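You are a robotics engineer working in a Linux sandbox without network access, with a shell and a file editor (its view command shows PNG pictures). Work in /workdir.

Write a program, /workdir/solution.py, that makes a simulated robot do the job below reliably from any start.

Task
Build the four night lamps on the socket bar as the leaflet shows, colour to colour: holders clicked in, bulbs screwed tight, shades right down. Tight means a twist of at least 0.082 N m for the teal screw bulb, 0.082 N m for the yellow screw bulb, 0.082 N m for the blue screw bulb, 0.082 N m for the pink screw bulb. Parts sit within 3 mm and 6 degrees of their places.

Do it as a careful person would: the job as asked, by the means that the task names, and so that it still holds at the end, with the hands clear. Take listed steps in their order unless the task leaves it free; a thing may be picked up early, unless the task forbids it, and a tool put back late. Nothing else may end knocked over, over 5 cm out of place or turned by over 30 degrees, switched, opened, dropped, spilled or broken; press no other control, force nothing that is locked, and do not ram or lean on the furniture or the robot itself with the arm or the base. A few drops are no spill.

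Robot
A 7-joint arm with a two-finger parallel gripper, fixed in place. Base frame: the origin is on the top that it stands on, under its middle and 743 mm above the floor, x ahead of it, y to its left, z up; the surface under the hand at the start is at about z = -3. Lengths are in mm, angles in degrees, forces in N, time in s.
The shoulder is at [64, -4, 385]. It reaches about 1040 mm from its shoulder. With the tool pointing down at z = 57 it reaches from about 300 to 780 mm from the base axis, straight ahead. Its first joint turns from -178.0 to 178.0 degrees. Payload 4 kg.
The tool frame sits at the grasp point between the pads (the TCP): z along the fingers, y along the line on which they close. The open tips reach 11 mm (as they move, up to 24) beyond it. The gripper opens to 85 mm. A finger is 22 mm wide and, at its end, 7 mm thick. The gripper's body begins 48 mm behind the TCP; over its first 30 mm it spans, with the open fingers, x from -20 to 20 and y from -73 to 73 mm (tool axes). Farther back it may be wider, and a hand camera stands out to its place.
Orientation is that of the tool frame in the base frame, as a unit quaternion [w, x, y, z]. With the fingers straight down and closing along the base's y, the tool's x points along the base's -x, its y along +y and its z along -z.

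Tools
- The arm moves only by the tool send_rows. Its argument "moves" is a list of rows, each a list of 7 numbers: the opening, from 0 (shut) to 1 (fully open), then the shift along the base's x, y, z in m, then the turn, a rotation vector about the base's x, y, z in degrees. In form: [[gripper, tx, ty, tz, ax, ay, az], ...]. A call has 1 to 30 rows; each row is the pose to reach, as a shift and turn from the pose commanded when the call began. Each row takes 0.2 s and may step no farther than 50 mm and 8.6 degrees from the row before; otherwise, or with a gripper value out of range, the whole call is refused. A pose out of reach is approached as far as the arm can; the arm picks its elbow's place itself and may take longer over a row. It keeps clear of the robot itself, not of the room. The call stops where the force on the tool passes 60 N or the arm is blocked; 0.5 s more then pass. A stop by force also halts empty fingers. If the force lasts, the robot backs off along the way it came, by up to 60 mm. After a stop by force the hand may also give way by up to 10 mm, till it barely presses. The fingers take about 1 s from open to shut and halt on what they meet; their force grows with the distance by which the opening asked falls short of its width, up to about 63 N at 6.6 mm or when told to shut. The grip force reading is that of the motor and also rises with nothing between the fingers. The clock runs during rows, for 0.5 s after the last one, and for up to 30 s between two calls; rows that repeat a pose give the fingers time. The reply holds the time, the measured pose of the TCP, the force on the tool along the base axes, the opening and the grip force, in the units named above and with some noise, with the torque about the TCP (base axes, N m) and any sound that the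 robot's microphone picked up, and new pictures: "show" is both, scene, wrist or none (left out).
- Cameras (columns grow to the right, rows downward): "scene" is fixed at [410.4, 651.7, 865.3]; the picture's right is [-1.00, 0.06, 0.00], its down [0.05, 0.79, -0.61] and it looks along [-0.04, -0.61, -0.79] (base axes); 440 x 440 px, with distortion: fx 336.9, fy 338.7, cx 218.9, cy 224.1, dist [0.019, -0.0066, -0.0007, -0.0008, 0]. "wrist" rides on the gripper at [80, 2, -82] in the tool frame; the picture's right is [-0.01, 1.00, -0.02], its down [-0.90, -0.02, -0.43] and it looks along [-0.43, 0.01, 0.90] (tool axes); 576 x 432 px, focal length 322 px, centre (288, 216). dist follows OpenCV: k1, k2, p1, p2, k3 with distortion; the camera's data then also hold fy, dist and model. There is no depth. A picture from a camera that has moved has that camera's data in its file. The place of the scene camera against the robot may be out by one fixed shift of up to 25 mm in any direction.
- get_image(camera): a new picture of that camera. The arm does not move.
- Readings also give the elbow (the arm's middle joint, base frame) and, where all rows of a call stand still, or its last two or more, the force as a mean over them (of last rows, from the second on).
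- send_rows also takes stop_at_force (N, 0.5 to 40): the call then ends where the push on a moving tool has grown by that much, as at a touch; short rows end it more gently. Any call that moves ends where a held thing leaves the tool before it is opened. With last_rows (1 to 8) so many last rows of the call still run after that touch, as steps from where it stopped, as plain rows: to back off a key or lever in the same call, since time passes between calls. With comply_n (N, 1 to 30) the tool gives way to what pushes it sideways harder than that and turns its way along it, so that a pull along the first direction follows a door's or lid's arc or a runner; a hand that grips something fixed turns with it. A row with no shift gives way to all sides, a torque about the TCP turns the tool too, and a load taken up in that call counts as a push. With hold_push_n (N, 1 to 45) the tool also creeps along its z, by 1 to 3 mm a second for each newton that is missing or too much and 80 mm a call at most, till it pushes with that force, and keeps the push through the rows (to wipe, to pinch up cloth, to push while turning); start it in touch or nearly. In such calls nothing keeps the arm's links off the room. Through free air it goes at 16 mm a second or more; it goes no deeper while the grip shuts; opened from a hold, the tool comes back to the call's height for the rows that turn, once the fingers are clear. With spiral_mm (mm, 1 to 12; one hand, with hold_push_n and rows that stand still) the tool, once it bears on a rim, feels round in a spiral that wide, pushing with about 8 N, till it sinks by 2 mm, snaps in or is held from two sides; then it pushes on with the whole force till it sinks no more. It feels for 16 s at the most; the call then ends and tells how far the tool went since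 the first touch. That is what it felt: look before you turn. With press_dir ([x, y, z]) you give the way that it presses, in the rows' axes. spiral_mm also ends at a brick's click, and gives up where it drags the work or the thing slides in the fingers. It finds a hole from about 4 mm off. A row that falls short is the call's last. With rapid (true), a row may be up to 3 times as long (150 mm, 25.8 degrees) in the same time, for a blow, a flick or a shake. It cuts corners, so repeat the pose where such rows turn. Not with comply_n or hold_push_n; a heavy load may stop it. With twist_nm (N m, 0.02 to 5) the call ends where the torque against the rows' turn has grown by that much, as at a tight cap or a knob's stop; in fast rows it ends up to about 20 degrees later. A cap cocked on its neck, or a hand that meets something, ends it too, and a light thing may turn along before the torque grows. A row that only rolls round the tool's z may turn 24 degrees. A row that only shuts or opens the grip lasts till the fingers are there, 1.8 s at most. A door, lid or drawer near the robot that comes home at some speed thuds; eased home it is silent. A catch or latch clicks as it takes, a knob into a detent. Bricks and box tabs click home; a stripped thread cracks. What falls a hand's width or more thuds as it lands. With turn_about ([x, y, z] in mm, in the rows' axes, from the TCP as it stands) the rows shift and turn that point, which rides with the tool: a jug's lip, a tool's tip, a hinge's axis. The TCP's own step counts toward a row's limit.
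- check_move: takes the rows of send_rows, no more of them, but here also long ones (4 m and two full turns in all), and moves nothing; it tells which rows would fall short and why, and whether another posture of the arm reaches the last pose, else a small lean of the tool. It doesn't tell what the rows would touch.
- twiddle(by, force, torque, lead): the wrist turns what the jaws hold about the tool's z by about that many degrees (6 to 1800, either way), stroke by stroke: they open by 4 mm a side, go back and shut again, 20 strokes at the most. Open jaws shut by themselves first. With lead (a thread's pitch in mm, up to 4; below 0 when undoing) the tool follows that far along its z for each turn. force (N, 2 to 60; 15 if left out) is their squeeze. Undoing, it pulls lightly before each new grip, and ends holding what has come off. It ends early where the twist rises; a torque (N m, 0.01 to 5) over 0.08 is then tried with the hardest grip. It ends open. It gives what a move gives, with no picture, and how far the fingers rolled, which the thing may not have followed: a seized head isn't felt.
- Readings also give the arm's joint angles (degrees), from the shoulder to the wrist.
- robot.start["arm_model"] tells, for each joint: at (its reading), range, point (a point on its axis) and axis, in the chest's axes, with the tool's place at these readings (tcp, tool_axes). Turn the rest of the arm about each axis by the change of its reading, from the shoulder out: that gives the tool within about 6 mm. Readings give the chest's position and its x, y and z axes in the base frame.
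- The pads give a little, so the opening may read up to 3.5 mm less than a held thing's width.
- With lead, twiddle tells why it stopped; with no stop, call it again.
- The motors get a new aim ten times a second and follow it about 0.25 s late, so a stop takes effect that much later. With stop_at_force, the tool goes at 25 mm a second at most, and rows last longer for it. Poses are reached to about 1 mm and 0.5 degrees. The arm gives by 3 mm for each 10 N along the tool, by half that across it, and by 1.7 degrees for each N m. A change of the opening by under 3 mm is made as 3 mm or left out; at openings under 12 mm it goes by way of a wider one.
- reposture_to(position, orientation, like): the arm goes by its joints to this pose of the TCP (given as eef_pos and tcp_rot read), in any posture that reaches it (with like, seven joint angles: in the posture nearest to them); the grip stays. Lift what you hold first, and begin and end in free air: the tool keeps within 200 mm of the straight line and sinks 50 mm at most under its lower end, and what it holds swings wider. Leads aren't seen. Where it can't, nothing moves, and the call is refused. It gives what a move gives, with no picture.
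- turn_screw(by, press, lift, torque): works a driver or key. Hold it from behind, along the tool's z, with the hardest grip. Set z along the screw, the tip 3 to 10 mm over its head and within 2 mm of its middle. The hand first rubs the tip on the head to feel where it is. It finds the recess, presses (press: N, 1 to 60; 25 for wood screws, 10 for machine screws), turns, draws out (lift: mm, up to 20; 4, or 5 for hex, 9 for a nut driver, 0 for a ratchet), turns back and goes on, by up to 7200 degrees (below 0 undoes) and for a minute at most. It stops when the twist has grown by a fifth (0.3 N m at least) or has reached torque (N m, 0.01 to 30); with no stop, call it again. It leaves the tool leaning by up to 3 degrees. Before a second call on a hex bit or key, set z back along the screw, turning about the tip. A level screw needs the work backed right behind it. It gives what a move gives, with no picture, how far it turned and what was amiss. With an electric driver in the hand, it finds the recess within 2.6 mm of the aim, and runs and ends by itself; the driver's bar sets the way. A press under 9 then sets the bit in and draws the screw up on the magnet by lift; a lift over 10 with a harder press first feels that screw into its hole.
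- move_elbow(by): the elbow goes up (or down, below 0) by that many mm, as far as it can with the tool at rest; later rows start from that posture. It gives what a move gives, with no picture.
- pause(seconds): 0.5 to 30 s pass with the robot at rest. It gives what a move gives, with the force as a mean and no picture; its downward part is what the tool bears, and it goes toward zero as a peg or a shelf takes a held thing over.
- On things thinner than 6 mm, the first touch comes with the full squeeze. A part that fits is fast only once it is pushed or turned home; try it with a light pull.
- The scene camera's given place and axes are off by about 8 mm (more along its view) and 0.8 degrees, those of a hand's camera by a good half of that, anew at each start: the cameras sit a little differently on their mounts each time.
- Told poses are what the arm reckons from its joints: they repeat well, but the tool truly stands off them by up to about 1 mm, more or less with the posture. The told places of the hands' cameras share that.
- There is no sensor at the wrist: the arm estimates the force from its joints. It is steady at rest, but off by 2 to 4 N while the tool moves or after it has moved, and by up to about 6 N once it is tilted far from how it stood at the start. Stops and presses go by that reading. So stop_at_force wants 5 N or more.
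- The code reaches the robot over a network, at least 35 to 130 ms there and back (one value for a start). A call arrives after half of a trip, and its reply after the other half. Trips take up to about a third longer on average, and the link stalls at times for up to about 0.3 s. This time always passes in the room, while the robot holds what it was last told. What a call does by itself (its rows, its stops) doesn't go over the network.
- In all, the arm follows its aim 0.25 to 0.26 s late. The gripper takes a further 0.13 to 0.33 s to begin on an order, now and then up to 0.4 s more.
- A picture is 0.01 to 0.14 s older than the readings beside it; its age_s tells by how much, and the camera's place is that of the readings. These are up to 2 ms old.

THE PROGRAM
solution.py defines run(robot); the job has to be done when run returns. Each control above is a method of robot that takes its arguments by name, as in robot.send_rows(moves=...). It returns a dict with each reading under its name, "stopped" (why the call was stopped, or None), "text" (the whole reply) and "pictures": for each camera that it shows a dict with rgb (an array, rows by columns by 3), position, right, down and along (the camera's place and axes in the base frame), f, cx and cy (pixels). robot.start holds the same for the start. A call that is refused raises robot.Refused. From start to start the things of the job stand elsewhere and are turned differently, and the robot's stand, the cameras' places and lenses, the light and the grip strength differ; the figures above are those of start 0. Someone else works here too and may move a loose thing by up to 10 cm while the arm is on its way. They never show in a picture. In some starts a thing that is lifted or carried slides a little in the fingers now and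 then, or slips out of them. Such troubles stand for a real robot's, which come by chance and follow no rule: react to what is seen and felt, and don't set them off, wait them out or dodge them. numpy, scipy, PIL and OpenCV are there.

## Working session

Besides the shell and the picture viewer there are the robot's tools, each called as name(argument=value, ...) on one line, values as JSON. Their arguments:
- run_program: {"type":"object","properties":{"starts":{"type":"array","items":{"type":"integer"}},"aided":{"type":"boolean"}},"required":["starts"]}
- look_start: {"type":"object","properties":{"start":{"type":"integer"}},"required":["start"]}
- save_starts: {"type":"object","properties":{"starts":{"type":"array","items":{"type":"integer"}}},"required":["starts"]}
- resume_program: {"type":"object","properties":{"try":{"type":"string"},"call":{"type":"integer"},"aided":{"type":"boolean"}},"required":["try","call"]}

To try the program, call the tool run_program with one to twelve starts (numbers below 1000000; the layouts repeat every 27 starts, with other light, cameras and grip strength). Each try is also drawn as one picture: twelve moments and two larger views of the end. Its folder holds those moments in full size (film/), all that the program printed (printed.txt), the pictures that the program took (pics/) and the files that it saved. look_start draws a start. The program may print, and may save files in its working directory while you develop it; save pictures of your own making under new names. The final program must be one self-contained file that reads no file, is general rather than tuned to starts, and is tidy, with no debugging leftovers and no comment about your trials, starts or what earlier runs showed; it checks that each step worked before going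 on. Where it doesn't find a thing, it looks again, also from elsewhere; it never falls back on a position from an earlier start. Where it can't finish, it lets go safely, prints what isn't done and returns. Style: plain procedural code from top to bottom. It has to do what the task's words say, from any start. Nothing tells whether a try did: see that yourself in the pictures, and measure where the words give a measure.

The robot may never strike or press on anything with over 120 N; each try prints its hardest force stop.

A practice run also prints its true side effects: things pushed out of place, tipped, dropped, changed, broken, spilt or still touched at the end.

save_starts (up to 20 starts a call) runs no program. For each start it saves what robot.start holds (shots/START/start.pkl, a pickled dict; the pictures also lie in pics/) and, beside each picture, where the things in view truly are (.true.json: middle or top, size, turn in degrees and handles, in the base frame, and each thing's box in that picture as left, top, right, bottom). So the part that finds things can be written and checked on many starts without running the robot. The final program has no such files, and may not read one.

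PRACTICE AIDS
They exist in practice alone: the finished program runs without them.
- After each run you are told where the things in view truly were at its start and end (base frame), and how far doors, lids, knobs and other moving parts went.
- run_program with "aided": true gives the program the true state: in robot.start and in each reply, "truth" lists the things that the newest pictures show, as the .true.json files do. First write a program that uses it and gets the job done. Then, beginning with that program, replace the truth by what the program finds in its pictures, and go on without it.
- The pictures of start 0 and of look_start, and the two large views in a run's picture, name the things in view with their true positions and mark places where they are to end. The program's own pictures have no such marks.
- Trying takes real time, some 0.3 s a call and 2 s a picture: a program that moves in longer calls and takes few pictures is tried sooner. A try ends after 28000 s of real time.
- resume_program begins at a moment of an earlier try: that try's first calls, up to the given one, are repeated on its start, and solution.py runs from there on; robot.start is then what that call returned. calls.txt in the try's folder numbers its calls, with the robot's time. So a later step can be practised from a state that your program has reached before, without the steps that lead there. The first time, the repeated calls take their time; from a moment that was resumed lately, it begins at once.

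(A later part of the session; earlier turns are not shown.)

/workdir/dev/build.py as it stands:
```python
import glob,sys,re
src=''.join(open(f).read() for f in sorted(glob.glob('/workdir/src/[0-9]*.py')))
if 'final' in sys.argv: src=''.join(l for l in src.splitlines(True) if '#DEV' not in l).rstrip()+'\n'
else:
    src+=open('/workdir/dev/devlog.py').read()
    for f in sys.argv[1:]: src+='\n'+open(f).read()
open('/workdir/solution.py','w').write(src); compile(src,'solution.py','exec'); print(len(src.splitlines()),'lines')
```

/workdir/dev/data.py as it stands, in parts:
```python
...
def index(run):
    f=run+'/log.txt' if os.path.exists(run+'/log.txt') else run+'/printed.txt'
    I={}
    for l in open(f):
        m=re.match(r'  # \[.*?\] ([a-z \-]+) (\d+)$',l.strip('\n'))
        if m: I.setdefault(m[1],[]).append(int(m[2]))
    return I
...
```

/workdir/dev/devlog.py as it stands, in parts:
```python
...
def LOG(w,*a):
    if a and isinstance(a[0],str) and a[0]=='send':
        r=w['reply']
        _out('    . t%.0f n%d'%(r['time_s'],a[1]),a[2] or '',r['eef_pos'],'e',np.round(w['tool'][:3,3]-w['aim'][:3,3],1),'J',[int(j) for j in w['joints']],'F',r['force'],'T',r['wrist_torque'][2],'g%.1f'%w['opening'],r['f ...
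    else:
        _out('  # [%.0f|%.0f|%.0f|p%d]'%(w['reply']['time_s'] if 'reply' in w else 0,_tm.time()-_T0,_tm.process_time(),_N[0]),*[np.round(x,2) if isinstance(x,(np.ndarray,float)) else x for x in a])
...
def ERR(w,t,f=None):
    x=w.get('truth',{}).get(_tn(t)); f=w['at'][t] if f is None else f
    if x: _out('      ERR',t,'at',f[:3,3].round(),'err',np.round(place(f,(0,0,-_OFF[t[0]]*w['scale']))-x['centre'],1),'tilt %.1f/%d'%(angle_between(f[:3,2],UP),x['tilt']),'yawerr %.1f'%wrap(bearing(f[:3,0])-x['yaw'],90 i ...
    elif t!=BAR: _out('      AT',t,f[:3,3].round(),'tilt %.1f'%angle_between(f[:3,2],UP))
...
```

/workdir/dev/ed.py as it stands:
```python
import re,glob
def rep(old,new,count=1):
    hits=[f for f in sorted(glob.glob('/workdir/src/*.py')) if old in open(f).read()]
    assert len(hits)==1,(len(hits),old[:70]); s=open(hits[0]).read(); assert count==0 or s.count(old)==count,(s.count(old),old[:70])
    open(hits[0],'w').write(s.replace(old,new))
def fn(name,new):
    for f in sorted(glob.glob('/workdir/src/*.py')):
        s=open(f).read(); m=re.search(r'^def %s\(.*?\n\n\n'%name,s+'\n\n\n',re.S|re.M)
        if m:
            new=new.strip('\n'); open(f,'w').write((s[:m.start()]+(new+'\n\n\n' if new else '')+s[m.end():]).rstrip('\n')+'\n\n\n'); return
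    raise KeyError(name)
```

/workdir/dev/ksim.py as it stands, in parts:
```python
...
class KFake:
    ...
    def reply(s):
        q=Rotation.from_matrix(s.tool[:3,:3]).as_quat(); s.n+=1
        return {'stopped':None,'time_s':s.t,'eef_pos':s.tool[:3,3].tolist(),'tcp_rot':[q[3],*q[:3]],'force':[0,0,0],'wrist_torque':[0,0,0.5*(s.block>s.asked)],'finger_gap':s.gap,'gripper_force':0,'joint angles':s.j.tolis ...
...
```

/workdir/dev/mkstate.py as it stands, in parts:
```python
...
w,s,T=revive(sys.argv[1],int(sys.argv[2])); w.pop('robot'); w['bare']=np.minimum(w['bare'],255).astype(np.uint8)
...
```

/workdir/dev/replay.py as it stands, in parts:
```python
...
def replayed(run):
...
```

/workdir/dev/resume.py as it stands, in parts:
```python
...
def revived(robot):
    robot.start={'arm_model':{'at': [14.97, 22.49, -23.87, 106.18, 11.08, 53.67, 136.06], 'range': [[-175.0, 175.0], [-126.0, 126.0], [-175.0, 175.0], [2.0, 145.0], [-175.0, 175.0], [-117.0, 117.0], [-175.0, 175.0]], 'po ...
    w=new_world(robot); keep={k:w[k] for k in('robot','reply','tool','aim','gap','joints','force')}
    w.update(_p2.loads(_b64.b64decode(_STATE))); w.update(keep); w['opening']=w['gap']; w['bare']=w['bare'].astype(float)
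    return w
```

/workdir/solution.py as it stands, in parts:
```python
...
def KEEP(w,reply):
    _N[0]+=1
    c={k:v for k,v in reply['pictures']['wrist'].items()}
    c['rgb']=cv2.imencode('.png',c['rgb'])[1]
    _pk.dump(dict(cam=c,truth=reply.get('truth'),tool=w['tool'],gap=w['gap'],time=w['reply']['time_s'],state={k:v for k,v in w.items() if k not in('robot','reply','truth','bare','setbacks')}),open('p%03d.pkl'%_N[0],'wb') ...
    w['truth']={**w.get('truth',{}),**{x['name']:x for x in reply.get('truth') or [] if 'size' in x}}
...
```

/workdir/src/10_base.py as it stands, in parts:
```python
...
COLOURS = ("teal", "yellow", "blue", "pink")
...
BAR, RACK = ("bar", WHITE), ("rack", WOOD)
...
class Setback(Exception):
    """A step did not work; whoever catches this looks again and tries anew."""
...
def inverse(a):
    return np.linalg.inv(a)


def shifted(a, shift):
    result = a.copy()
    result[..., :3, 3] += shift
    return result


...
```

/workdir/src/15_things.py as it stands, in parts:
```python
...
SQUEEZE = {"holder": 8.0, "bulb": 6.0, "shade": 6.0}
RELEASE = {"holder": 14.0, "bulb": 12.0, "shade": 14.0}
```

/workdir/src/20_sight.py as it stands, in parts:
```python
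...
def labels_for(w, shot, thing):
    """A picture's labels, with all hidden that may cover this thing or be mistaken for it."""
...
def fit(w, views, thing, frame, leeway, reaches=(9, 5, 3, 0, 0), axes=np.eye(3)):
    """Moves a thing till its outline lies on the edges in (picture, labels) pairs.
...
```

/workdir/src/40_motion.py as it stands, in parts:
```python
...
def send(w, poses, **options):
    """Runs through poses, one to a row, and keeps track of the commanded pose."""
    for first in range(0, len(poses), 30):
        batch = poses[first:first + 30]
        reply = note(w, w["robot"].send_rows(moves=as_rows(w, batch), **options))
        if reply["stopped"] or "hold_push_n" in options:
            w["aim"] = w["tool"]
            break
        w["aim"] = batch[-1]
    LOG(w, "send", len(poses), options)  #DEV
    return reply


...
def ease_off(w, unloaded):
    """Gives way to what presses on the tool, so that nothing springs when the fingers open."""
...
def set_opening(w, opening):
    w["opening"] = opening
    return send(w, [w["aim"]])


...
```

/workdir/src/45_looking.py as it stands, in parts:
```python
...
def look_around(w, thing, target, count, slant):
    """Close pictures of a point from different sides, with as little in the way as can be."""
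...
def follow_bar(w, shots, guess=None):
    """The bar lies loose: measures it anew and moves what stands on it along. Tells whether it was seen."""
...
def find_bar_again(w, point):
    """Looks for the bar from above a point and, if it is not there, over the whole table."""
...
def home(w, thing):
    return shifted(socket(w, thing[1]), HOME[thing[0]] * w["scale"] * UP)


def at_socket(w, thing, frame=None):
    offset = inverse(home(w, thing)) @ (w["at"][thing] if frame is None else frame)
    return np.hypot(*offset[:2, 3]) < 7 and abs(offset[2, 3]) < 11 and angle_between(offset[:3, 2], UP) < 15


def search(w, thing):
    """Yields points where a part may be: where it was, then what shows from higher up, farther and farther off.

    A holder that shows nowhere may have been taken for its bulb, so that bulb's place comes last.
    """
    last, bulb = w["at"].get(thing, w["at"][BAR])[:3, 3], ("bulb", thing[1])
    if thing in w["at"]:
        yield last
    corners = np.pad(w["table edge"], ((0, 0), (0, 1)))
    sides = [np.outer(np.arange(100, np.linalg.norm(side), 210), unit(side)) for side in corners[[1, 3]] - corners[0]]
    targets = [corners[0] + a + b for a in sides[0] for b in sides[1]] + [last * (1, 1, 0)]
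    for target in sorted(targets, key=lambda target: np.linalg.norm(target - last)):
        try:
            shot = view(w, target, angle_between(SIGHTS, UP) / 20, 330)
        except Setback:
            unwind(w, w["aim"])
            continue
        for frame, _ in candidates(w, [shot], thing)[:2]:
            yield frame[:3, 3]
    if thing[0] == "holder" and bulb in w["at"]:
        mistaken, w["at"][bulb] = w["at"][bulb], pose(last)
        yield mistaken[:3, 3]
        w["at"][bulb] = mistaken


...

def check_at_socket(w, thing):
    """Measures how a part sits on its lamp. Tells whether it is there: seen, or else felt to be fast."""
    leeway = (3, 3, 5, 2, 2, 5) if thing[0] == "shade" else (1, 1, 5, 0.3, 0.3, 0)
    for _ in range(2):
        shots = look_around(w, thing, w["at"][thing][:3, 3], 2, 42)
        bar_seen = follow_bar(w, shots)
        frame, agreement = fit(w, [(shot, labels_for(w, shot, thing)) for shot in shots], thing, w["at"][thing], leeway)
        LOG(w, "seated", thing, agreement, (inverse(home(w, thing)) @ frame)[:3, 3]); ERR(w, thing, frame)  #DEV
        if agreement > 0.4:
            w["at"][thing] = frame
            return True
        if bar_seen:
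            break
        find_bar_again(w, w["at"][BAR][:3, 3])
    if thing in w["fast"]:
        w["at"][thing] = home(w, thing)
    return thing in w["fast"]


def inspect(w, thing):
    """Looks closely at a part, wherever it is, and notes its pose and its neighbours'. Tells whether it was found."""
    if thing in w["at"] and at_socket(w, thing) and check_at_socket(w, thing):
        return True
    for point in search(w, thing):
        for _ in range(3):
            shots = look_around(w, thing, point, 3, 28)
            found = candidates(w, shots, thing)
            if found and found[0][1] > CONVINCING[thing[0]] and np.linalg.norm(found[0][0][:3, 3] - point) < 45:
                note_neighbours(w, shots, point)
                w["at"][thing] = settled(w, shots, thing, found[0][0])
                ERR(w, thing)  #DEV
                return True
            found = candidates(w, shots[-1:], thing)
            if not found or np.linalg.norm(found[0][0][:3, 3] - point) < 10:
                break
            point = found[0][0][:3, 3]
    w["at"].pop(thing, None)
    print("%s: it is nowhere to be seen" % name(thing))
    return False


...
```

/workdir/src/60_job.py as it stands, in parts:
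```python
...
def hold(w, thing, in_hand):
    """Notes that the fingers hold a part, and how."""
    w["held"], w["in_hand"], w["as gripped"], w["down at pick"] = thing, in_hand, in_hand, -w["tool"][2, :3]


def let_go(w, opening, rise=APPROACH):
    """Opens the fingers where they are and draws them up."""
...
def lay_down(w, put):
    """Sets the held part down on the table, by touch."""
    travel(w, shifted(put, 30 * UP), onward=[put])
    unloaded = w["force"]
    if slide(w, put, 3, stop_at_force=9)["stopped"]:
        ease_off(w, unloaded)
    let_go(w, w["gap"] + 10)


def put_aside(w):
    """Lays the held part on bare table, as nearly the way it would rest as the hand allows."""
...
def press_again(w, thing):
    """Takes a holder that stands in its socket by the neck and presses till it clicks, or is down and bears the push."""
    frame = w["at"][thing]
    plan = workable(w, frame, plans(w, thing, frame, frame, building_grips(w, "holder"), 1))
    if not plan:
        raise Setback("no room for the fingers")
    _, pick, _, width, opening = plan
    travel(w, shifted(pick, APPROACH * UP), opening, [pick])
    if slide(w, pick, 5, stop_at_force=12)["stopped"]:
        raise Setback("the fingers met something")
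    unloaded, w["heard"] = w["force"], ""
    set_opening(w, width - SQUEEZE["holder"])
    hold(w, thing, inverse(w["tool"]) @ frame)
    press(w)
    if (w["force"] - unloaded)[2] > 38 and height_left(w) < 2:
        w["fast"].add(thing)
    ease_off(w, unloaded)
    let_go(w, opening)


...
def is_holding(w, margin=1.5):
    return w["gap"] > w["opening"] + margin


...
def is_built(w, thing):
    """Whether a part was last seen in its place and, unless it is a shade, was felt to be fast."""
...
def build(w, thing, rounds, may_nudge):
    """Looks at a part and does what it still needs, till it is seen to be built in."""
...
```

```bash
cd /workdir && cat > /tmp/e.py <<'E'
exec(open('/workdir/dev/ed.py').read())
fn('check_at_socket','''
def check_at_socket(w, thing, guess):
    """Measures how a part sits on its lamp. Tells whether it is there: seen, or else felt to be fast."""
    leeway = (3, 3, 5, 2, 2, 5) if thing[0] == "shade" else (1, 1, 5, 0.3, 0.3, 0)
    seat = inverse(home(w, thing)) @ guess
    for _ in range(2):
        shots = look_around(w, thing, (home(w, thing) @ seat)[:3, 3], 2, 42)
        bar_seen = follow_bar(w, shots)
        frame, agreement = fit(w, [(shot, labels_for(w, shot, thing)) for shot in shots], thing, home(w, thing) @ seat, leeway)
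        LOG(w, "seated", thing, agreement, (inverse(home(w, thing)) @ frame)[:3, 3]); ERR(w, thing, frame)  #DEV
        if agreement > 0.4 and (thing not in w["fast"] or at_socket(w, thing, frame)):
            w["at"][thing] = frame
            return True
        if bar_seen:
            break
        find_bar_again(w, w["at"][BAR][:3, 3])
    if thing in w["fast"]:
        w["at"][thing] = home(w, thing)
    return thing in w["fast"]
''')
rep('''    if thing in w["at"] and at_socket(w, thing) and check_at_socket(w, thing):
        return True
    for point in search(w, thing):
        for _ in range(3):
''','''    if thing in w["at"] and at_socket(w, thing) and check_at_socket(w, thing, w["at"][thing]):
        return True
    for point in search(w, thing):
        for _ in range(3):
            in_its_ring = thing[0] == "holder" and np.hypot(*(point - home(w, thing)[:3, 3])[:2]) < 25
            if in_its_ring and check_at_socket(w, thing, home(w, thing)):
                return True
''')
rep('''    A holder that shows nowhere may have been taken for its bulb, so that bulb's place comes last.''',
'''    A holder that shows nowhere may blend into its socket's ring, or have been taken for its bulb: those places come last.''')
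rep('''    if thing[0] == "holder" and bulb in w["at"]:
        mistaken''','''    yield home(w, thing)[:3, 3]
    if thing[0] == "holder" and bulb in w["at"]:
        mistaken''')
rep('''            ease_off(w, unloaded)
            let_go(w, w["gap"] + RELEASE[kind])
''','''            ease_off(w, unloaded)
            if kind != "shade" and not at_socket(w, w["held"], w["tool"] @ w["in_hand"]):
                w["in_hand"] = inverse(w["tool"]) @ home(w, w["held"])
            let_go(w, w["gap"] + RELEASE[kind])
''')
rep('''    set_opening(w, width - SQUEEZE["holder"])
    hold(w, thing, inverse(w["tool"]) @ frame)
''','''    set_opening(w, width - SQUEEZE["holder"])
    if not is_holding(w):
        raise Setback("the fingers did not close on it")
    hold(w, thing, inverse(w["tool"]) @ frame)
''')
rep('''            w["aim"] = w["tool"]
            raise Setback("the arm did not get there''','''            w["aim"] = w["tool"]
            if "robot's body" in str(reply["stopped"]):
                return False
            raise Setback("the arm did not get there''')
E
python3 /tmp/e.py && python3 dev/flakes.py | grep -v "unused local"; sed -n 135,160p runs/034_start3013/calls.txt; cat runs/034_start3013/printed.txt; cat dev/resume.py dev/mkstate.py
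```

```text
unused ['run', 'wall']
longest 130
135 250.3 s send_rows
136 252.6 s send_rows
137 253.3 s send_rows
138 255.3 s send_rows
139 259.9 s send_rows
140 259.9 s get_image
141 261.8 s send_rows
142 264.0 s send_rows
143 278.4 s send_rows
144 280.5 s send_rows
145 282.7 s send_rows
146 284.9 s send_rows
147 285.8 s send_rows
148 286.8 s send_rows
149 288.0 s send_rows
150 289.6 s send_rows
151 290.8 s send_rows
152 292.4 s send_rows
153 292.4 s get_image
154 296.1 s send_rows
155 296.2 s get_image
156 302.9 s send_rows
157 303.0 s get_image
158 306.7 s send_rows
159 306.7 s get_image
160 308.3 s send_rows
pink holder: it is nowhere to be seen
pink holder: it is nowhere to be seen
pink holder: it did not come up freely
teal shade: the arm did not get there (stopped in row 6: the held thing left the tool)
teal shade: the arm did not get there (stopped in row 15: the held thing left the tool)
All four lamps are built.
import pickle as _p2, base64 as _b64
def revived(robot):
    robot.start={'arm_model':{'at': [14.97, 22.49, -23.87, 106.18, 11.08, 53.67, 136.06], 'range': [[-175.0, 175.0], [-126.0, 126.0], [-175.0, 175.0], [2.0, 145.0], [-175.0, 175.0], [-117.0, 117.0], [-175.0, 175.0]], 'point': [[60.0, 0.0, -128.3], [61.4, -5.2, 0.0], [140.8, 9.4, 194.4], [214.7, 35.2, 389.8], [331.9, 156.5, 267.1], [393.3, 215.6, 204.2], [393.0, 215.7, 36.8]], 'axis': [[0.0, 0.0, 1.0], [-0.2583, 0.9661, 0.0], [-0.3695, -0.0988, -0.9239], [-0.5974, 0.7869, 0.1548], [-0.5806, -0.5575, 0.5934], [-0.6926, 0.7213, 0.0001], [0.0008, 0.0007, 1.0]], 'slides': [False, False, False, False, False, False, False], 'tcp': [392.9, 215.6, -105.3], 'tool_axes': [[-1.0, 0.0017, 0.0008], [0.0017, 1.0, -0.0007], [-0.0008, -0.0007, -1.0]]},**robot.start,**robot.get_image(camera='wrist')}
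    w=new_world(robot); keep={k:w[k] for k in('robot','reply','tool','aim','gap','joints','force')}
    w.update(_p2.loads(_b64.b64decode(_STATE))); w.update(keep); w['opening']=w['gap']; w['bare']=w['bare'].astype(float)
    return w
exec(open('/workdir/dev/h.py').read()); import base64
w,s,T=revive(sys.argv[1],int(sys.argv[2])); w.pop('robot'); w['bare']=np.minimum(w['bare'],255).astype(np.uint8)
open('/tmp/state.py','w').write('_STATE=%r\n'%base64.b64encode(pickle.dumps(w)))
```

```bash
cd /workdir && cat > /tmp/e.py <<'E'
exec(open('/workdir/dev/ed.py').read())
rep('''    A holder that shows nowhere may blend into its socket's ring, or have been taken for its bulb: those places come last.''',
'''    What shows nowhere may blend into its lamp, and a holder may have been taken for its bulb: those places come last.''')
E
python3 /tmp/e.py; cat > /tmp/ms.py <<'E'
exec(open('/workdir/dev/replay.py').read()); import base64
w,S,N=replayed('034_start3013')
print(w['order'],COLOURS)
for t,f in w['at'].items(): print(t,f[:3,3],f[2,2])
for c in range(4):
    t=('holder',c)
    best=max(fit(w,[(s,labels_for(w,s,t))],t,home(w,t),(1,1,5,.3,.3,0))[1] for s,n in zip(S,N) if 160<n<190)
    print(c,best)
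    if best>0.4: w['at'][t]=home(w,t)
w['bare']=np.minimum(w['bare'],255).astype(np.uint8)
open('/tmp/state.py','w').write('_STATE=%r\n'%base64.b64encode(pickle.dumps(w)))
E
python3 /tmp/ms.py; cat > /tmp/x.py <<'E'
def run(robot):
    w=revived(robot)
    t=('holder',COLOURS.index('pink'))
    w['at'][t]=shifted(home(w,t),np.array([6,8,-14.]))
    build(w,t,3,False)
    print('built',is_built(w,t))
    w['at'].pop(t); w['fast'].discard(t)
    print('found',inspect(w,t), t in w['at'] and at_socket(w,t))
E
python3 dev/build.py /tmp/state.py dev/resume.py /tmp/x.py
```

```text
calib 0.864174097031019 1.0127832476109913 [208. 192. 188.]
[0, 1, 2, 3] ('teal', 'yellow', 'blue', 'pink')
('bar', 5) [372.2   30.97  25.91] 0.9999999999999999
('rack', 4) [585.27 261.23  -6.5 ] 1.0
('shade', 0) [ 225.54 -471.18   24.76] 0.9999867684703494
('holder', 0) [534.   248.33  37.69] 1.0
('bulb', 0) [647.37 335.49   9.22] -0.4654705833830716
('shade', 1) [ 187.82 -191.99   34.77] 0.9995559983359742
('holder', 1) [630.92 169.01  39.14] 1.0
('bulb', 1) [538.6  353.92  42.19] 1.0
('shade', 2) [ 111.76 -247.72   34.53] 0.9998749089940211
('holder', 2) [484.77 287.96  39.47] 1.0
('bulb', 2) [719.46 294.79   8.52] -0.3564601434983558
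('shade', 3) [ 251.31 -311.04   35.61] 0.999479129326386
('holder', 3) [581.63 209.07  40.43] 1.0
('bulb', 3) [631.5  402.24   8.55] -0.15387778644819425
0 0.0
1 0.07042934575589682
2 0.511586268217012
3 0.0870697626733817
1979 lines
```

resume_program(try="034_start3013", call=151, aided=true)

```text
start 3013: the program ran to its end; ended at 331 s after 29 calls; force stops 2, the hardest at 60 N; side effects: none; picture: runs/036_start3013/film.png
truly, at the start (base frame, mm): socket bar middle [372.0, 31.0, 10.0], turned -131.0 degrees; teal mini shade middle [227.0, -470.0, 26.0], turned -73.0 degrees; yellow mini shade middle [188.0, -192.0, 35.0], turned -139.0 degrees; blue mini shade middle [112.0, -248.0, 35.0], turned 149.0 degrees; pink mini shade middle [252.0, -312.0, 35.0], turned -154.0 degrees; teal plug-in holder middle [534.0, 248.0, 31.0], turned -129.0 degrees; teal screw bulb middle [649.0, 326.0, 8.0], turned 23.0 degrees; yellow plug-in holder middle [631.0, 169.0, 31.0], turned 51.0 degrees; yellow screw bulb middle [538.0, 354.0, 31.0], turned 68.0 degrees; blue plug-in holder middle [485.0, 288.0, 31.0], turned -129.0 degrees; blue screw bulb middle [712.0, 301.0, 7.0], turned 141.0 degrees; pink plug-in holder middle [582.0, 209.0, 31.0], turned -129.0 degrees; pink screw bulb middle [632.0, 410.0, 7.0], turned 94.0 degrees; night lamp leaflet middle [562.0, -123.0, 124.0], turned -131.0 degrees; bulb board middle [585.0, 262.0, 7.0], turned -129.0 degrees
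truly, at the end (base frame, mm): socket bar middle [366.0, 35.0, 10.0], turned -133.0 degrees; teal mini shade middle [227.0, -470.0, 26.0], turned -73.0 degrees; yellow mini shade middle [188.0, -192.0, 35.0], turned -139.0 degrees; blue mini shade middle [112.0, -248.0, 35.0], turned 149.0 degrees; pink mini shade middle [252.0, -312.0, 35.0], turned -154.0 degrees; teal plug-in holder middle [465.0, 143.0, 36.0], turned -133.0 degrees; teal screw bulb middle [649.0, 326.0, 8.0], turned 24.0 degrees; yellow plug-in holder middle [399.0, 72.0, 36.0], turned 47.0 degrees; yellow screw bulb middle [538.0, 354.0, 31.0], turned 68.0 degrees; blue plug-in holder middle [333.0, 0.0, 36.0], turned -133.0 degrees; blue screw bulb middle [712.0, 301.0, 7.0], turned 141.0 degrees; pink plug-in holder middle [267.0, -73.0, 36.0], turned -132.0 degrees; pink screw bulb middle [632.0, 410.0, 7.0], turned 94.0 degrees; shade board middle [191.0, -270.0, -2.0], turned -135.0 degrees; night lamp leaflet middle [562.0, -123.0, 124.0], turned -131.0 degrees
built True
found True True
```

```bash
cd /workdir && grep "#" runs/036_start3013/log.txt | cut -c1-200 | head -30; python3 dev/build.py final && grep -c "LOG\|ERR\|KEEP\|truth" solution.py; cp solution.py dev/final_037.py
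```

```text
  # [291|300|0|p0] ===== pink holder 3
  # [297|305|1|p2] bar 0.62 [-6.32  4.23 -0.13] -1.03
  # [297|305|1|p2] seated ('holder', 3) 0.8 [ 0.83 -0.51  0.18]
  # [297|306|1|p2] plan 0.07 of 478 bad 0 0 pick [-20. 280.  70.   0.  11.  -2.] put [-20. 280.  70.   0.  11.  -2.] 29.17 47.17 [-17.  44.   4. 139. -21.   9.  18.] [-17.  44.   4. 138. -22.   9.  20
  # [311|326|1|p2] pressed -0.52 [-1.6 -0.4 46.4] 
  # [316|333|1|p2] ===== pink holder 2
  # [322|338|1|p4] bar 0.78 [-0.13  0.23 -0.16] 0.02
  # [322|338|1|p4] seated ('holder', 3) 0.73 [ 0.44 -0.04  0.11]
  # [324|340|1|p4] foreseen [-30.  10. -15. 134. -20.  34.  92.]
  # [324|340|2|p5] candidates ('holder', 3) [(0.33, [263.0, -82.0, 21.0])]
  # [326|342|2|p6] candidates ('holder', 3) [(0.49, [265.0, -79.0, 21.0])]
  # [328|343|2|p6] foreseen [  3.  37. -13. 134.  45.  40.   1.]
  # [331|347|2|p8] bar 0.66 [ 0.16 -0.24  0.22] -0.05
  # [331|347|2|p8] seated ('holder', 3) 0.79 [ 0.46 -0.02  0.2 ]
1895 lines
0
```

run_program(starts=[3997,3998,3999,4000,4001,4002,4003,4004,4005,4006,4007,4008])

```text
start 3997: the program ran to its end; ended at 1671 s after 868 calls; force stops 0; side effects: none; picture: runs/037_start3997/film.png
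truly, at the start (base frame, mm): socket bar middle [286.0, 154.0, 14.0], turned -94.0 degrees; teal mini shade middle [263.0, -286.0, 38.0], turned -56.0 degrees; yellow mini shade middle [182.0, -146.0, 38.0], turned -103.0 degrees; blue mini shade middle [111.0, -341.0, 29.0], turned -5.0 degrees; pink mini shade middle [307.0, -211.0, 38.0], turned 7.0 degrees; teal plug-in holder middle [297.0, 405.0, 34.0], turned -100.0 degrees; teal screw bulb middle [335.0, 567.0, 12.0], turned -72.0 degrees; yellow plug-in holder middle [412.0, 384.0, 34.0], turned 80.0 degrees; yellow screw bulb middle [254.0, 493.0, 34.0], turned -97.0 degrees; blue plug-in holder middle [147.0, 401.0, 18.0], turned -80.0 degrees; blue screw bulb middle [426.0, 462.0, 34.0], turned -112.0 degrees; pink plug-in holder middle [355.0, 394.0, 34.0], turned -100.0 degrees; pink screw bulb middle [283.0, 454.0, 20.0], turned 176.0 degrees; bulb board middle [333.0, 438.0, 12.0], turned -100.0 degrees
truly, at the end (base frame, mm): socket bar middle [287.0, 154.0, 14.0], turned -94.0 degrees; teal mini shade middle [295.0, 289.0, 74.0], turned -4.0 degrees; yellow mini shade middle [290.0, 199.0, 74.0], turned -93.0 degrees; blue mini shade middle [284.0, 109.0, 74.0], turned -4.0 degrees; pink mini shade middle [278.0, 19.0, 74.0], turned -4.0 degrees; teal screw bulb middle [295.0, 290.0, 74.0], turned -66.0 degrees; yellow screw bulb middle [290.0, 199.0, 74.0], turned 111.0 degrees; blue screw bulb middle [284.0, 109.0, 74.0], turned 79.0 degrees; pink screw bulb middle [278.0, 19.0, 74.0], turned -120.0 degrees; night lamp leaflet middle [519.0, 97.0, 130.0], turned -101.0 degrees
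teal bulb: it has moved
All four lamps are built.

start 3998: the program ran to its end; ended at 1500 s after 870 calls; force stops 0; side effects: none; picture: runs/037_start3998/film.png
truly, at the start (base frame, mm): socket bar middle [310.0, 20.0, 12.0], turned -123.0 degrees; teal mini shade middle [7.0, -374.0, 28.0], turned 170.0 degrees; yellow mini shade middle [139.0, -217.0, 37.0], turned -128.0 degrees; blue mini shade middle [252.0, -313.0, 37.0], turned -46.0 degrees; pink mini shade middle [93.0, -305.0, 37.0], turned -54.0 degrees; teal plug-in holder middle [475.0, 238.0, 33.0], turned -125.0 degrees; teal screw bulb middle [574.0, 272.0, 33.0], turned -138.0 degrees; yellow screw bulb middle [472.0, 343.0, 33.0], turned -18.0 degrees; blue plug-in holder middle [424.0, 274.0, 33.0], turned -125.0 degrees; blue screw bulb middle [649.0, 296.0, 9.0], turned 122.0 degrees; pink plug-in holder middle [526.0, 203.0, 33.0], turned -125.0 degrees; pink screw bulb middle [584.0, 364.0, 9.0], turned -115.0 degrees; bulb board middle [524.0, 255.0, 10.0], turned -125.0 degrees
truly, at the end (base frame, mm): socket bar middle [311.0, 19.0, 12.0], turned -123.0 degrees; teal mini shade middle [390.0, 140.0, 75.0], turned -123.0 degrees; yellow mini shade middle [338.0, 59.0, 75.0], turned -123.0 degrees; blue mini shade middle [285.0, -21.0, 75.0], turned -33.0 degrees; pink mini shade middle [232.0, -101.0, 75.0], turned -33.0 degrees; teal screw bulb middle [391.0, 140.0, 76.0], turned -57.0 degrees; blue screw bulb middle [285.0, -21.0, 76.0], turned 151.0 degrees; pink screw bulb middle [232.0, -101.0, 76.0], turned 162.0 degrees; night lamp leaflet middle [520.0, -149.0, 121.0], turned -133.0 degrees; shade board middle [158.0, -291.0, 1.0],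 turned -124.0 degrees
truly, parts that move: brown mailer left inner wall turns from 90 (shut) to 0 (open) degrees: 0 at the start, 0 to 0 on the way, 0 at the end
All four lamps are built.

start 3999: the program ran to its end; ended at 1307 s after 795 calls; force stops 0; side effects: none; picture: runs/037_start3999/film.png
truly, at the start (base frame, mm): socket bar middle [375.0, -11.0, 9.0], turned -130.0 degrees; teal mini shade middle [275.0, -260.0, 34.0], turned 125.0 degrees; yellow mini shade middle [158.0, -198.0, 34.0], turned -135.0 degrees; teal plug-in holder middle [533.0, 204.0, 30.0], turned -131.0 degrees; teal screw bulb middle [636.0, 227.0, 30.0], turned 67.0 degrees; yellow plug-in holder middle [555.0, 24.0, 14.0], turned -30.0 degrees; yellow screw bulb middle [589.0, 268.0, 30.0], turned -77.0 degrees; blue plug-in holder middle [486.0, 245.0, 30.0], turned -131.0 degrees; blue screw bulb middle [684.0, 186.0, 30.0], turned -129.0 degrees; pink plug-in holder middle [581.0, 163.0, 30.0], turned -131.0 degrees; pink screw bulb middle [541.0, 309.0, 30.0], turned -152.0 degrees; bulb board middle [585.0, 216.0, 7.0], turned -131.0 degrees
truly, at the end (base frame, mm): socket bar middle [376.0, -11.0, 9.0], turned -130.0 degrees; teal mini shade middle [469.0, 101.0, 73.0], turned 140.0 degrees; yellow mini shade middle [407.0, 26.0, 73.0], turned -129.0 degrees; blue mini shade middle [344.0, -48.0, 73.0], turned -130.0 degrees; pink mini shade middle [283.0, -123.0, 73.0], turned -40.0 degrees; teal screw bulb middle [469.0, 101.0, 73.0], turned -166.0 degrees; yellow screw bulb middle [407.0, 26.0, 73.0], turned 50.0 degrees; blue screw bulb middle [345.0, -49.0, 73.0], turned -2.0 degrees; pink screw bulb middle [283.0, -123.0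, 73.0], turned -25.0 degrees; night lamp leaflet middle [557.0, -190.0, 133.0], turned -131.0 degrees; shade board middle [164.0, -273.0, -3.0], turned -131.0 degrees
truly, parts that move: brown mailer left inner wall turns from 90 (shut) to 0 (open) degrees: 0 at the start, 0 to 0 on the way, 0 at the end; brown mailer left wall top turns from 90 (shut) to 0 (open) degrees: 0 at the start, 0 to 0 on the way, 0 at the end
All four lamps are built.

start 4000: the program ran to its end; ended at 1413 s after 794 calls; force stops 0; side effects: none; picture: runs/037_start4000/film.png
truly, at the start (base frame, mm): socket bar middle [355.0, 151.0, 16.0], turned -121.0 degrees; teal mini shade middle [270.0, -251.0, 42.0], turned 83.0 degrees; yellow mini shade middle [192.0, -90.0, 42.0], turned -125.0 degrees; blue mini shade middle [84.0, -266.0, 35.0], turned -175.0 degrees; pink mini shade middle [296.0, -142.0, 42.0], turned 52.0 degrees; teal plug-in holder middle [489.0, 379.0, 38.0], turned -121.0 degrees; teal screw bulb middle [592.0, 464.0, 22.0], turned -132.0 degrees; yellow plug-in holder middle [603.0, 311.0, 38.0], turned -116.0 degrees; yellow screw bulb middle [479.0, 491.0, 39.0], turned 21.0 degrees; blue plug-in holder middle [365.0, 451.0, 20.0], turned 26.0 degrees; blue screw bulb middle [651.0, 451.0, 14.0], turned 19.0 degrees; pink plug-in holder middle [546.0, 345.0, 38.0], turned -121.0 degrees; pink screw bulb middle [536.0, 457.0, 39.0], turned 61.0 degrees; night lamp leaflet middle [571.0, 11.0, 124.0], turned -121.0 degrees; bulb board middle [541.0, 401.0, 13.0], turned -121.0 degrees
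truly, at the end (base frame, mm): socket bar middle [357.0, 152.0, 16.0], turned -121.0 degrees; teal mini shade middle [436.0, 285.0, 84.0], turned -121.0 degrees; yellow mini shade middle [383.0, 197.0, 84.0], turned -123.0 degrees; blue mini shade middle [330.0, 108.0, 84.0], turned -121.0 degrees; pink mini shade middle [277.0, 20.0, 84.0], turned 59.0 degrees; teal screw bulb middle [436.0, 285.0, 84.0], turned 124.0 degrees; yellow screw bulb middle [383.0, 196.0, 84.0], turned 94.0 degrees; blue screw bulb middle [330.0, 108.0, 84.0], turned 69.0 degrees; pink screw bulb middle [277.0, 20.0, 84.0], turned 134.0 degrees; night lamp leaflet middle [571.0, 11.0, 124.0], turned -121.0 degrees; bulb board middle [541.0, 401.0, 13.0], turned -121.0 degrees
truly, parts that move: brown mailer left inner wall turns from 90 (shut) to 0 (open) degrees: 0 at the start, 0 to 0 on the way, 0 at the end
teal shade: it has moved
All four lamps are built.

start 4001: the program ran to its end; ended at 1432 s after 790 calls; force stops 0; side effects: none; picture: runs/037_start4001/film.png
truly, at the start (base frame, mm): socket bar middle [345.0, 72.0, 15.0], turned -121.0 degrees; teal mini shade middle [216.0, -393.0, 36.0], turned 120.0 degrees; yellow mini shade middle [161.0, -159.0, 40.0], turned -125.0 degrees; blue mini shade middle [38.0, -362.0, 31.0], turned -94.0 degrees; pink mini shade middle [325.0, -184.0, 37.0], turned -25.0 degrees; teal plug-in holder middle [472.0, 299.0, 36.0], turned -121.0 degrees; teal screw bulb middle [613.0, 402.0, 12.0], turned 66.0 degrees; yellow plug-in holder middle [654.0, 202.0, 20.0], turned -13.0 degrees; yellow screw bulb middle [463.0, 404.0, 36.0], turned -74.0 degrees; blue plug-in holder middle [419.0, 332.0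, 36.0], turned -121.0 degrees; blue screw bulb middle [677.0, 273.0, 12.0], turned 7.0 degrees; pink plug-in holder middle [526.0, 267.0, 36.0], turned -121.0 degrees; pink screw bulb middle [551.0, 427.0, 12.0], turned -94.0 degrees; bulb board middle [521.0, 319.0, 13.0], turned -121.0 degrees
truly, at the end (base frame, mm): socket bar middle [347.0, 72.0, 15.0], turned -120.0 degrees; teal mini shade middle [421.0, 198.0, 79.0], turned -30.0 degrees; yellow mini shade middle [371.0, 113.0, 79.0], turned -120.0 degrees; blue mini shade middle [323.0, 31.0, 79.0], turned -33.0 degrees; pink mini shade middle [273.0, -53.0, 79.0], turned -122.0 degrees; teal screw bulb middle [421.0, 198.0, 79.0], turned 122.0 degrees; yellow screw bulb middle [372.0, 114.0, 79.0], turned -9.0 degrees; blue screw bulb middle [323.0, 30.0, 79.0], turned 69.0 degrees; pink screw bulb middle [274.0, -54.0, 79.0], turned 80.0 degrees; night lamp leaflet middle [564.0, -70.0, 130.0], turned -121.0 degrees; shade board middle [186.0, -232.0, 3.0], turned -121.0 degrees
truly, parts that move: brown mailer left inner wall turns from 90 (shut) to 0 (open) degrees: 0 at the start, 0 to 0 on the way, 0 at the end
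teal shade: there is no way to grip it just now
teal shade: the arm did not get there (stopped in row 12: the held thing left the tool)
teal shade: it slipped out of the fingers
All four lamps are built.

start 4002: the program ran to its end; ended at 1457 s after 867 calls; force stops 0; side effects: none; picture: runs/037_start4002/film.png
truly, at the start (base frame, mm): socket bar middle [379.0, 9.0, 11.0], turned -128.0 degrees; teal mini shade middle [76.0, -448.0, 26.0], turned -126.0 degrees; yellow mini shade middle [158.0, -191.0, 35.0], turned -134.0 degrees; blue mini shade middle [2.0, -346.0, 26.0], turned 59.0 degrees; pink mini shade middle [257.0, -282.0, 35.0], turned 81.0 degrees; teal plug-in holder middle [544.0, 207.0, 30.0], turned -130.0 degrees; teal screw bulb middle [730.0, 265.0, 7.0], turned 100.0 degrees; yellow plug-in holder middle [713.0, 88.0, 15.0], turned -135.0 degrees; yellow screw bulb middle [551.0, 306.0, 31.0], turned -178.0 degrees; blue plug-in holder middle [499.0, 245.0, 30.0], turned -130.0 degrees; blue screw bulb middle [787.0, 169.0, 8.0], turned -12.0 degrees; pink plug-in holder middle [589.0, 169.0, 30.0], turned -130.0 degrees; pink screw bulb middle [668.0, 329.0, 7.0], turned 135.0 degrees; night lamp leaflet middle [569.0, -170.0, 118.0], turned -118.0 degrees; bulb board middle [592.0, 218.0, 8.0], turned -130.0 degrees
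truly, at the end (base frame, mm): socket bar middle [380.0, 9.0, 11.0], turned -127.0 degrees; teal mini shade middle [463.0, 118.0, 71.0], turned -127.0 degrees; yellow mini shade middle [408.0, 45.0, 71.0], turned -128.0 degrees; blue mini shade middle [352.0, -27.0, 71.0], turned 52.0 degrees; pink mini shade middle [297.0, -99.0, 71.0], turned 52.0 degrees; teal screw bulb middle [464.0, 119.0, 71.0], turned 135.0 degrees; yellow screw bulb middle [408.0, 46.0, 71.0], turned -139.0 degrees; blue screw bulb middle [353.0, -26.0, 71.0], turned 27.0 degrees; pink screw bulb middle [297.0, -99.0, 71.0], turned 76.0 degrees; night lamp leaflet middle [569.0, -170.0, 118.0], turned -118.0 degrees
truly, parts that move: brown mailer left inner wall turns from 90 (shut) to 0 (open) degrees: 0 at the start, 0 to 0 on the way, 0 at the end
yellow holder: no free way for the arm
All four lamps are built.

start 4003: the program ran to its end; ended at 1710 s after 1027 calls; force stops 0; side effects: none; picture: runs/037_start4003/film.png
truly, at the start (base frame, mm): socket bar middle [241.0, 232.0, 7.0], turned -90.0 degrees; teal mini shade middle [311.0, -141.0, 33.0], turned 166.0 degrees; yellow mini shade middle [197.0, -54.0, 33.0], turned -94.0 degrees; blue mini shade middle [244.0, -293.0, 23.0], turned 172.0 degrees; pink mini shade middle [325.0, -40.0, 33.0], turned -95.0 degrees; teal plug-in holder middle [246.0, 502.0, 28.0], turned -91.0 degrees; teal screw bulb middle [289.0, 676.0, 4.0], turned -171.0 degrees; yellow plug-in holder middle [433.0, 516.0, 11.0], turned 82.0 degrees; yellow screw bulb middle [184.0, 588.0, 28.0], turned 150.0 degrees; blue plug-in holder middle [183.0, 503.0, 28.0], turned -91.0 degrees; blue screw bulb middle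 [486.0, 582.0, 4.0], turned 168.0 degrees; pink plug-in holder middle [309.0, 501.0, 28.0], turned -91.0 degrees; pink screw bulb middle [230.0, 678.0, 4.0], turned 131.0 degrees; night lamp leaflet middle [500.0, 223.0, 114.0], turned -83.0 degrees
truly, at the end (base frame, mm): socket bar middle [241.0, 232.0, 7.0], turned -90.0 degrees; teal mini shade middle [241.0, 378.0, 71.0], turned 180.0 degrees; yellow mini shade middle [241.0, 282.0, 71.0], turned -91.0 degrees; blue mini shade middle [240.0, 183.0, 71.0], turned 180.0 degrees; pink mini shade middle [240.0, 87.0, 71.0], turned -90.0 degrees; teal screw bulb middle [241.0, 378.0, 71.0], turned -82.0 degrees; yellow screw bulb middle [241.0, 281.0, 71.0], turned 125.0 degrees; blue screw bulb middle [240.0, 184.0, 71.0], turned 98.0 degrees; pink screw bulb middle [240.0, 86.0, 71.0], turned 34.0 degrees; night lamp leaflet middle [500.0, 223.0, 114.0], turned -83.0 degrees; bulb board middle [278.0, 544.0, 5.0], turned -91.0 degrees
truly, parts that move: brown mailer left inner wall turns from 90 (shut) to 0 (open) degrees: 0 at the start, 0 to 0 on the way, 0 at the end; brown mailer left outer wall turns from 90 (shut) to 0 (open) degrees: -0 at the start, -0 to -0 on the way, -0 at the end
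All four lamps are built.

start 4004: the program ran to its end; ended at 1315 s after 703 calls; force stops 0; side effects: none; picture: runs/037_start4004/film.png
truly, at the start (base frame, mm): socket bar middle [270.0, 190.0, 9.0], turned -103.0 degrees; teal mini shade middle [327.0, -118.0, 34.0], turned 82.0 degrees; yellow mini shade middle [175.0, -86.0, 34.0], turned -104.0 degrees; pink mini shade middle [301.0, -251.0, 34.0], turned -13.0 degrees; teal plug-in holder middle [300.0, 454.0, 29.0], turned -100.0 degrees; teal screw bulb middle [381.0, 612.0, 6.0], turned 39.0 degrees; yellow plug-in holder middle [502.0, 423.0, 13.0], turned -20.0 degrees; yellow screw bulb middle [253.0, 547.0, 30.0], turned 26.0 degrees; blue plug-in holder middle [239.0, 465.0, 29.0], turned -100.0 degrees; blue screw bulb middle [510.0, 510.0, 6.0], turned 99.0 degrees; pink plug-in holder middle [360.0, 444.0, 29.0], turned -100.0 degrees; pink screw bulb middle [314.0, 537.0, 30.0], turned -121.0 degrees; bulb board middle [337.0, 490.0, 6.0], turned -100.0 degrees
truly, at the end (base frame, mm): socket bar middle [270.0, 190.0, 9.0], turned -103.0 degrees; teal mini shade middle [302.0, 329.0, 71.0], turned 77.0 degrees; yellow mini shade middle [280.0, 236.0, 71.0], turned -103.0 degrees; blue mini shade middle [258.0, 144.0, 71.0], turned -103.0 degrees; pink mini shade middle [238.0, 50.0, 72.0], turned -12.0 degrees; teal screw bulb middle [302.0, 330.0, 72.0], turned 101.0 degrees; yellow screw bulb middle [281.0, 237.0, 72.0], turned 91.0 degrees; blue screw bulb middle [259.0, 144.0, 72.0], turned 32.0 degrees; pink screw bulb middle [238.0, 51.0, 72.0], turned -56.0 degrees; night lamp leaflet middle [506.0, 145.0, 127.0], turned -98.0 degrees
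truly, parts that move: brown mailer left inner wall turns from 90 (shut) to 0 (open) degrees: 0 at the start, 0 to 0 on the way, 0 at the end
All four lamps are built.

start 4005: the program ran to its end; ended at 1483 s after 793 calls; force stops 0; side effects: none; picture: runs/037_start4005/film.png
truly, at the start (base frame, mm): socket bar middle [345.0, 204.0, 12.0], turned -92.0 degrees; teal mini shade middle [347.0, -240.0, 37.0], turned 57.0 degrees; yellow mini shade middle [245.0, -80.0, 37.0], turned -102.0 degrees; pink mini shade middle [397.0, -77.0, 37.0], turned -14.0 degrees; teal plug-in holder middle [356.0, 461.0, 32.0], turned -98.0 degrees; teal screw bulb middle [417.0, 603.0, 9.0], turned -175.0 degrees; yellow plug-in holder middle [476.0, 444.0, 32.0], turned 82.0 degrees; yellow screw bulb middle [308.0, 551.0, 33.0], turned 9.0 degrees; blue plug-in holder middle [201.0, 493.0, 14.0], turned -97.0 degrees; blue screw bulb middle [475.0, 559.0, 18.0], turned -85.0 degrees; pink plug-in holder middle [416.0, 453.0, 32.0], turned -98.0 degrees; pink screw bulb middle [364.0, 641.0, 9.0], turned -163.0 degrees; night lamp leaflet middle [596.0, 173.0, 138.0], turned -100.0 degrees; bulb board middle [392.0, 497.0, 10.0], turned -98.0 degrees
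truly, at the end (base frame, mm): socket bar middle [345.0, 204.0, 12.0], turned -93.0 degrees; teal mini shade middle [352.0, 343.0, 74.0], turned 87.0 degrees; yellow mini shade middle [348.0, 251.0, 74.0], turned -93.0 degrees; blue mini shade middle [343.0, 157.0, 74.0], turned 175.0 degrees; pink mini shade middle [339.0, 64.0, 74.0], turned -3.0 degrees; teal screw bulb middle [352.0, 344.0, 74.0], turned -86.0 degrees; yellow screw bulb middle [347.0, 251.0, 74.0], turned 112.0 degrees; blue screw bulb middle [343.0, 157.0, 74.0], turned -32.0 degrees; pink screw bulb middle [338.0, 64.0, 74.0], turned -115.0 degrees; night lamp leaflet middle [596.0, 173.0, 138.0], turned -100.0 degrees
truly, parts that move: brown mailer left inner wall turns from 90 (shut) to 0 (open) degrees: 0 at the start, 0 to 0 on the way, 0 at the end
teal bulb: it has moved
All four lamps are built.

start 4006: the program ran to its end; ended at 1422 s after 786 calls; force stops 0; side effects: none; picture: runs/037_start4006/film.png
truly, at the start (base frame, mm): socket bar middle [340.0, -20.0, 14.0], turned -133.0 degrees; teal mini shade middle [179.0, -411.0, 39.0], turned -124.0 degrees; yellow mini shade middle [140.0, -253.0, 39.0], turned -137.0 degrees; blue mini shade middle [64.0, -471.0, 30.0], turned -81.0 degrees; pink mini shade middle [285.0, -290.0, 36.0], turned 44.0 degrees; teal plug-in holder middle [621.0, 88.0, 35.0], turned 44.0 degrees; teal screw bulb middle [667.0, 269.0, 10.0], turned 9.0 degrees; yellow plug-in holder middle [533.0, 178.0, 35.0], turned 44.0 degrees; yellow screw bulb middle [550.0, 282.0, 35.0], turned -8.0 degrees; blue plug-in holder middle [406.0, 281.0, 18.0], turned 164.0 degrees; blue screw bulb middle [693.0, 216.0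, 11.0], turned 135.0 degrees; pink plug-in holder middle [577.0, 133.0, 35.0], turned -136.0 degrees; pink screw bulb middle [594.0, 237.0, 35.0], turned 1.0 degrees; bulb board middle [586.0, 185.0, 11.0], turned -136.0 degrees
truly, at the end (base frame, mm): socket bar middle [341.0, -20.0, 14.0], turned -133.0 degrees; teal mini shade middle [440.0, 86.0, 77.0], turned -133.0 degrees; yellow mini shade middle [374.0, 15.0, 77.0], turned -133.0 degrees; blue mini shade middle [307.0, -56.0, 77.0], turned -43.0 degrees; pink mini shade middle [241.0, -127.0, 77.0], turned -41.0 degrees; teal screw bulb middle [440.0, 87.0, 78.0], turned -14.0 degrees; yellow screw bulb middle [374.0, 16.0, 78.0], turned -23.0 degrees; blue screw bulb middle [308.0, -56.0, 78.0], turned 34.0 degrees; pink screw bulb middle [242.0, -127.0, 78.0], turned -14.0 degrees; night lamp leaflet middle [553.0, -217.0, 138.0], turned -130.0 degrees; shade board middle [144.0, -333.0, 2.0], turned -133.0 degrees
truly, parts that move: brown mailer left inner wall turns from 90 (shut) to 0 (open) degrees: 0 at the start, 0 to 0 on the way, 0 at the end; brown mailer left wall top turns from 90 (shut) to 0 (open) degrees: 0 at the start, 0 to 0 on the way, 0 at the end
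All four lamps are built.

start 4007: the program ran to its end; ended at 1377 s after 716 calls; force stops 0; side effects: none; picture: runs/037_start4007/film.png
truly, at the start (base frame, mm): socket bar middle [398.0, 83.0, 11.0], turned -122.0 degrees; teal mini shade middle [324.0, -231.0, 36.0], turned 71.0 degrees; yellow mini shade middle [191.0, -153.0, 36.0], turned -123.0 degrees; blue mini shade middle [133.0, -278.0, 36.0], turned 58.0 degrees; pink mini shade middle [227.0, -302.0, 36.0], turned 171.0 degrees; teal plug-in holder middle [512.0, 328.0, 30.0], turned -120.0 degrees; teal screw bulb middle [603.0, 367.0, 31.0], turned -176.0 degrees; yellow plug-in holder middle [530.0, 170.0, 15.0], turned 21.0 degrees; yellow screw bulb middle [501.0, 427.0, 31.0], turned -117.0 degrees; blue plug-in holder middle [460.0, 358.0, 30.0], turned -120.0 degrees; blue screw bulb middle [754.0, 286.0, 8.0], turned 174.0 degrees; pink plug-in holder middle [563.0, 298.0, 30.0], turned -120.0 degrees; pink screw bulb middle [552.0, 397.0, 31.0], turned 142.0 degrees; bulb board middle [557.0, 347.0, 8.0], turned -120.0 degrees
truly, at the end (base frame, mm): socket bar middle [399.0, 83.0, 11.0], turned -122.0 degrees; teal mini shade middle [472.0, 200.0, 71.0], turned 58.0 degrees; yellow mini shade middle [424.0, 122.0, 71.0], turned -123.0 degrees; blue mini shade middle [374.0, 44.0, 71.0], turned 57.0 degrees; pink mini shade middle [326.0, -34.0, 71.0], turned 148.0 degrees; teal screw bulb middle [472.0, 200.0, 71.0], turned -134.0 degrees; yellow screw bulb middle [423.0, 122.0, 71.0], turned -75.0 degrees; blue screw bulb middle [375.0, 45.0, 71.0], turned -27.0 degrees; pink screw bulb middle [326.0, -33.0, 71.0], turned -176.0 degrees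; night lamp leaflet middle [606.0, -51.0, 134.0], turned -122.0 degrees
yellow holder: there is no way to grip it just now
yellow shade: it slipped out of the fingers
All four lamps are built.

start 4008: the program ran to its end; ended at 1737 s after 950 calls; force stops 0; side effects: none; picture: runs/037_start4008/film.png
truly, at the start (base frame, mm): socket bar middle [295.0, 133.0, 12.0], turned -100.0 degrees; teal mini shade middle [309.0, -161.0, 35.0], turned 141.0 degrees; yellow mini shade middle [197.0, -158.0, 35.0], turned -106.0 degrees; blue mini shade middle [8.0, -304.0, 27.0], turned 151.0 degrees; teal plug-in holder middle [335.0, 377.0, 31.0], turned -102.0 degrees; teal screw bulb middle [414.0, 400.0, 17.0], turned -110.0 degrees; yellow plug-in holder middle [463.0, 290.0, 16.0], turned 68.0 degrees; yellow screw bulb middle [294.0, 464.0, 31.0], turned 50.0 degrees; blue plug-in holder middle [278.0, 388.0, 31.0], turned -102.0 degrees; blue screw bulb middle [496.0, 469.0, 11.0], turned 54.0 degrees; pink plug-in holder middle [391.0, 365.0, 31.0], turned -102.0 degrees; pink screw bulb middle [376.0, 505.0, 9.0], turned 142.0 degrees; night lamp leaflet middle [553.0, 65.0, 128.0], turned -101.0 degrees; bulb board middle [370.0, 409.0, 10.0], turned -102.0 degrees
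truly, at the end (base frame, mm): socket bar middle [294.0, 135.0, 12.0], turned -99.0 degrees; teal mini shade middle [316.0, 266.0, 70.0], turned 170.0 degrees; yellow mini shade middle [301.0, 178.0, 70.0], turned -99.0 degrees; blue mini shade middle [287.0, 91.0, 70.0], turned 170.0 degrees; pink mini shade middle [272.0, 3.0, 70.0], turned -99.0 degrees; teal screw bulb middle [316.0, 266.0, 70.0], turned 168.0 degrees; yellow screw bulb middle [301.0, 179.0, 70.0], turned -41.0 degrees; blue screw bulb middle [287.0, 91.0, 70.0], turned -38.0 degrees; pink screw bulb middle [272.0, 3.0, 70.0], turned 20.0 degrees; night lamp leaflet middle [553.0, 65.0, 128.0], turned -101.0 degrees
All four lamps are built.
```

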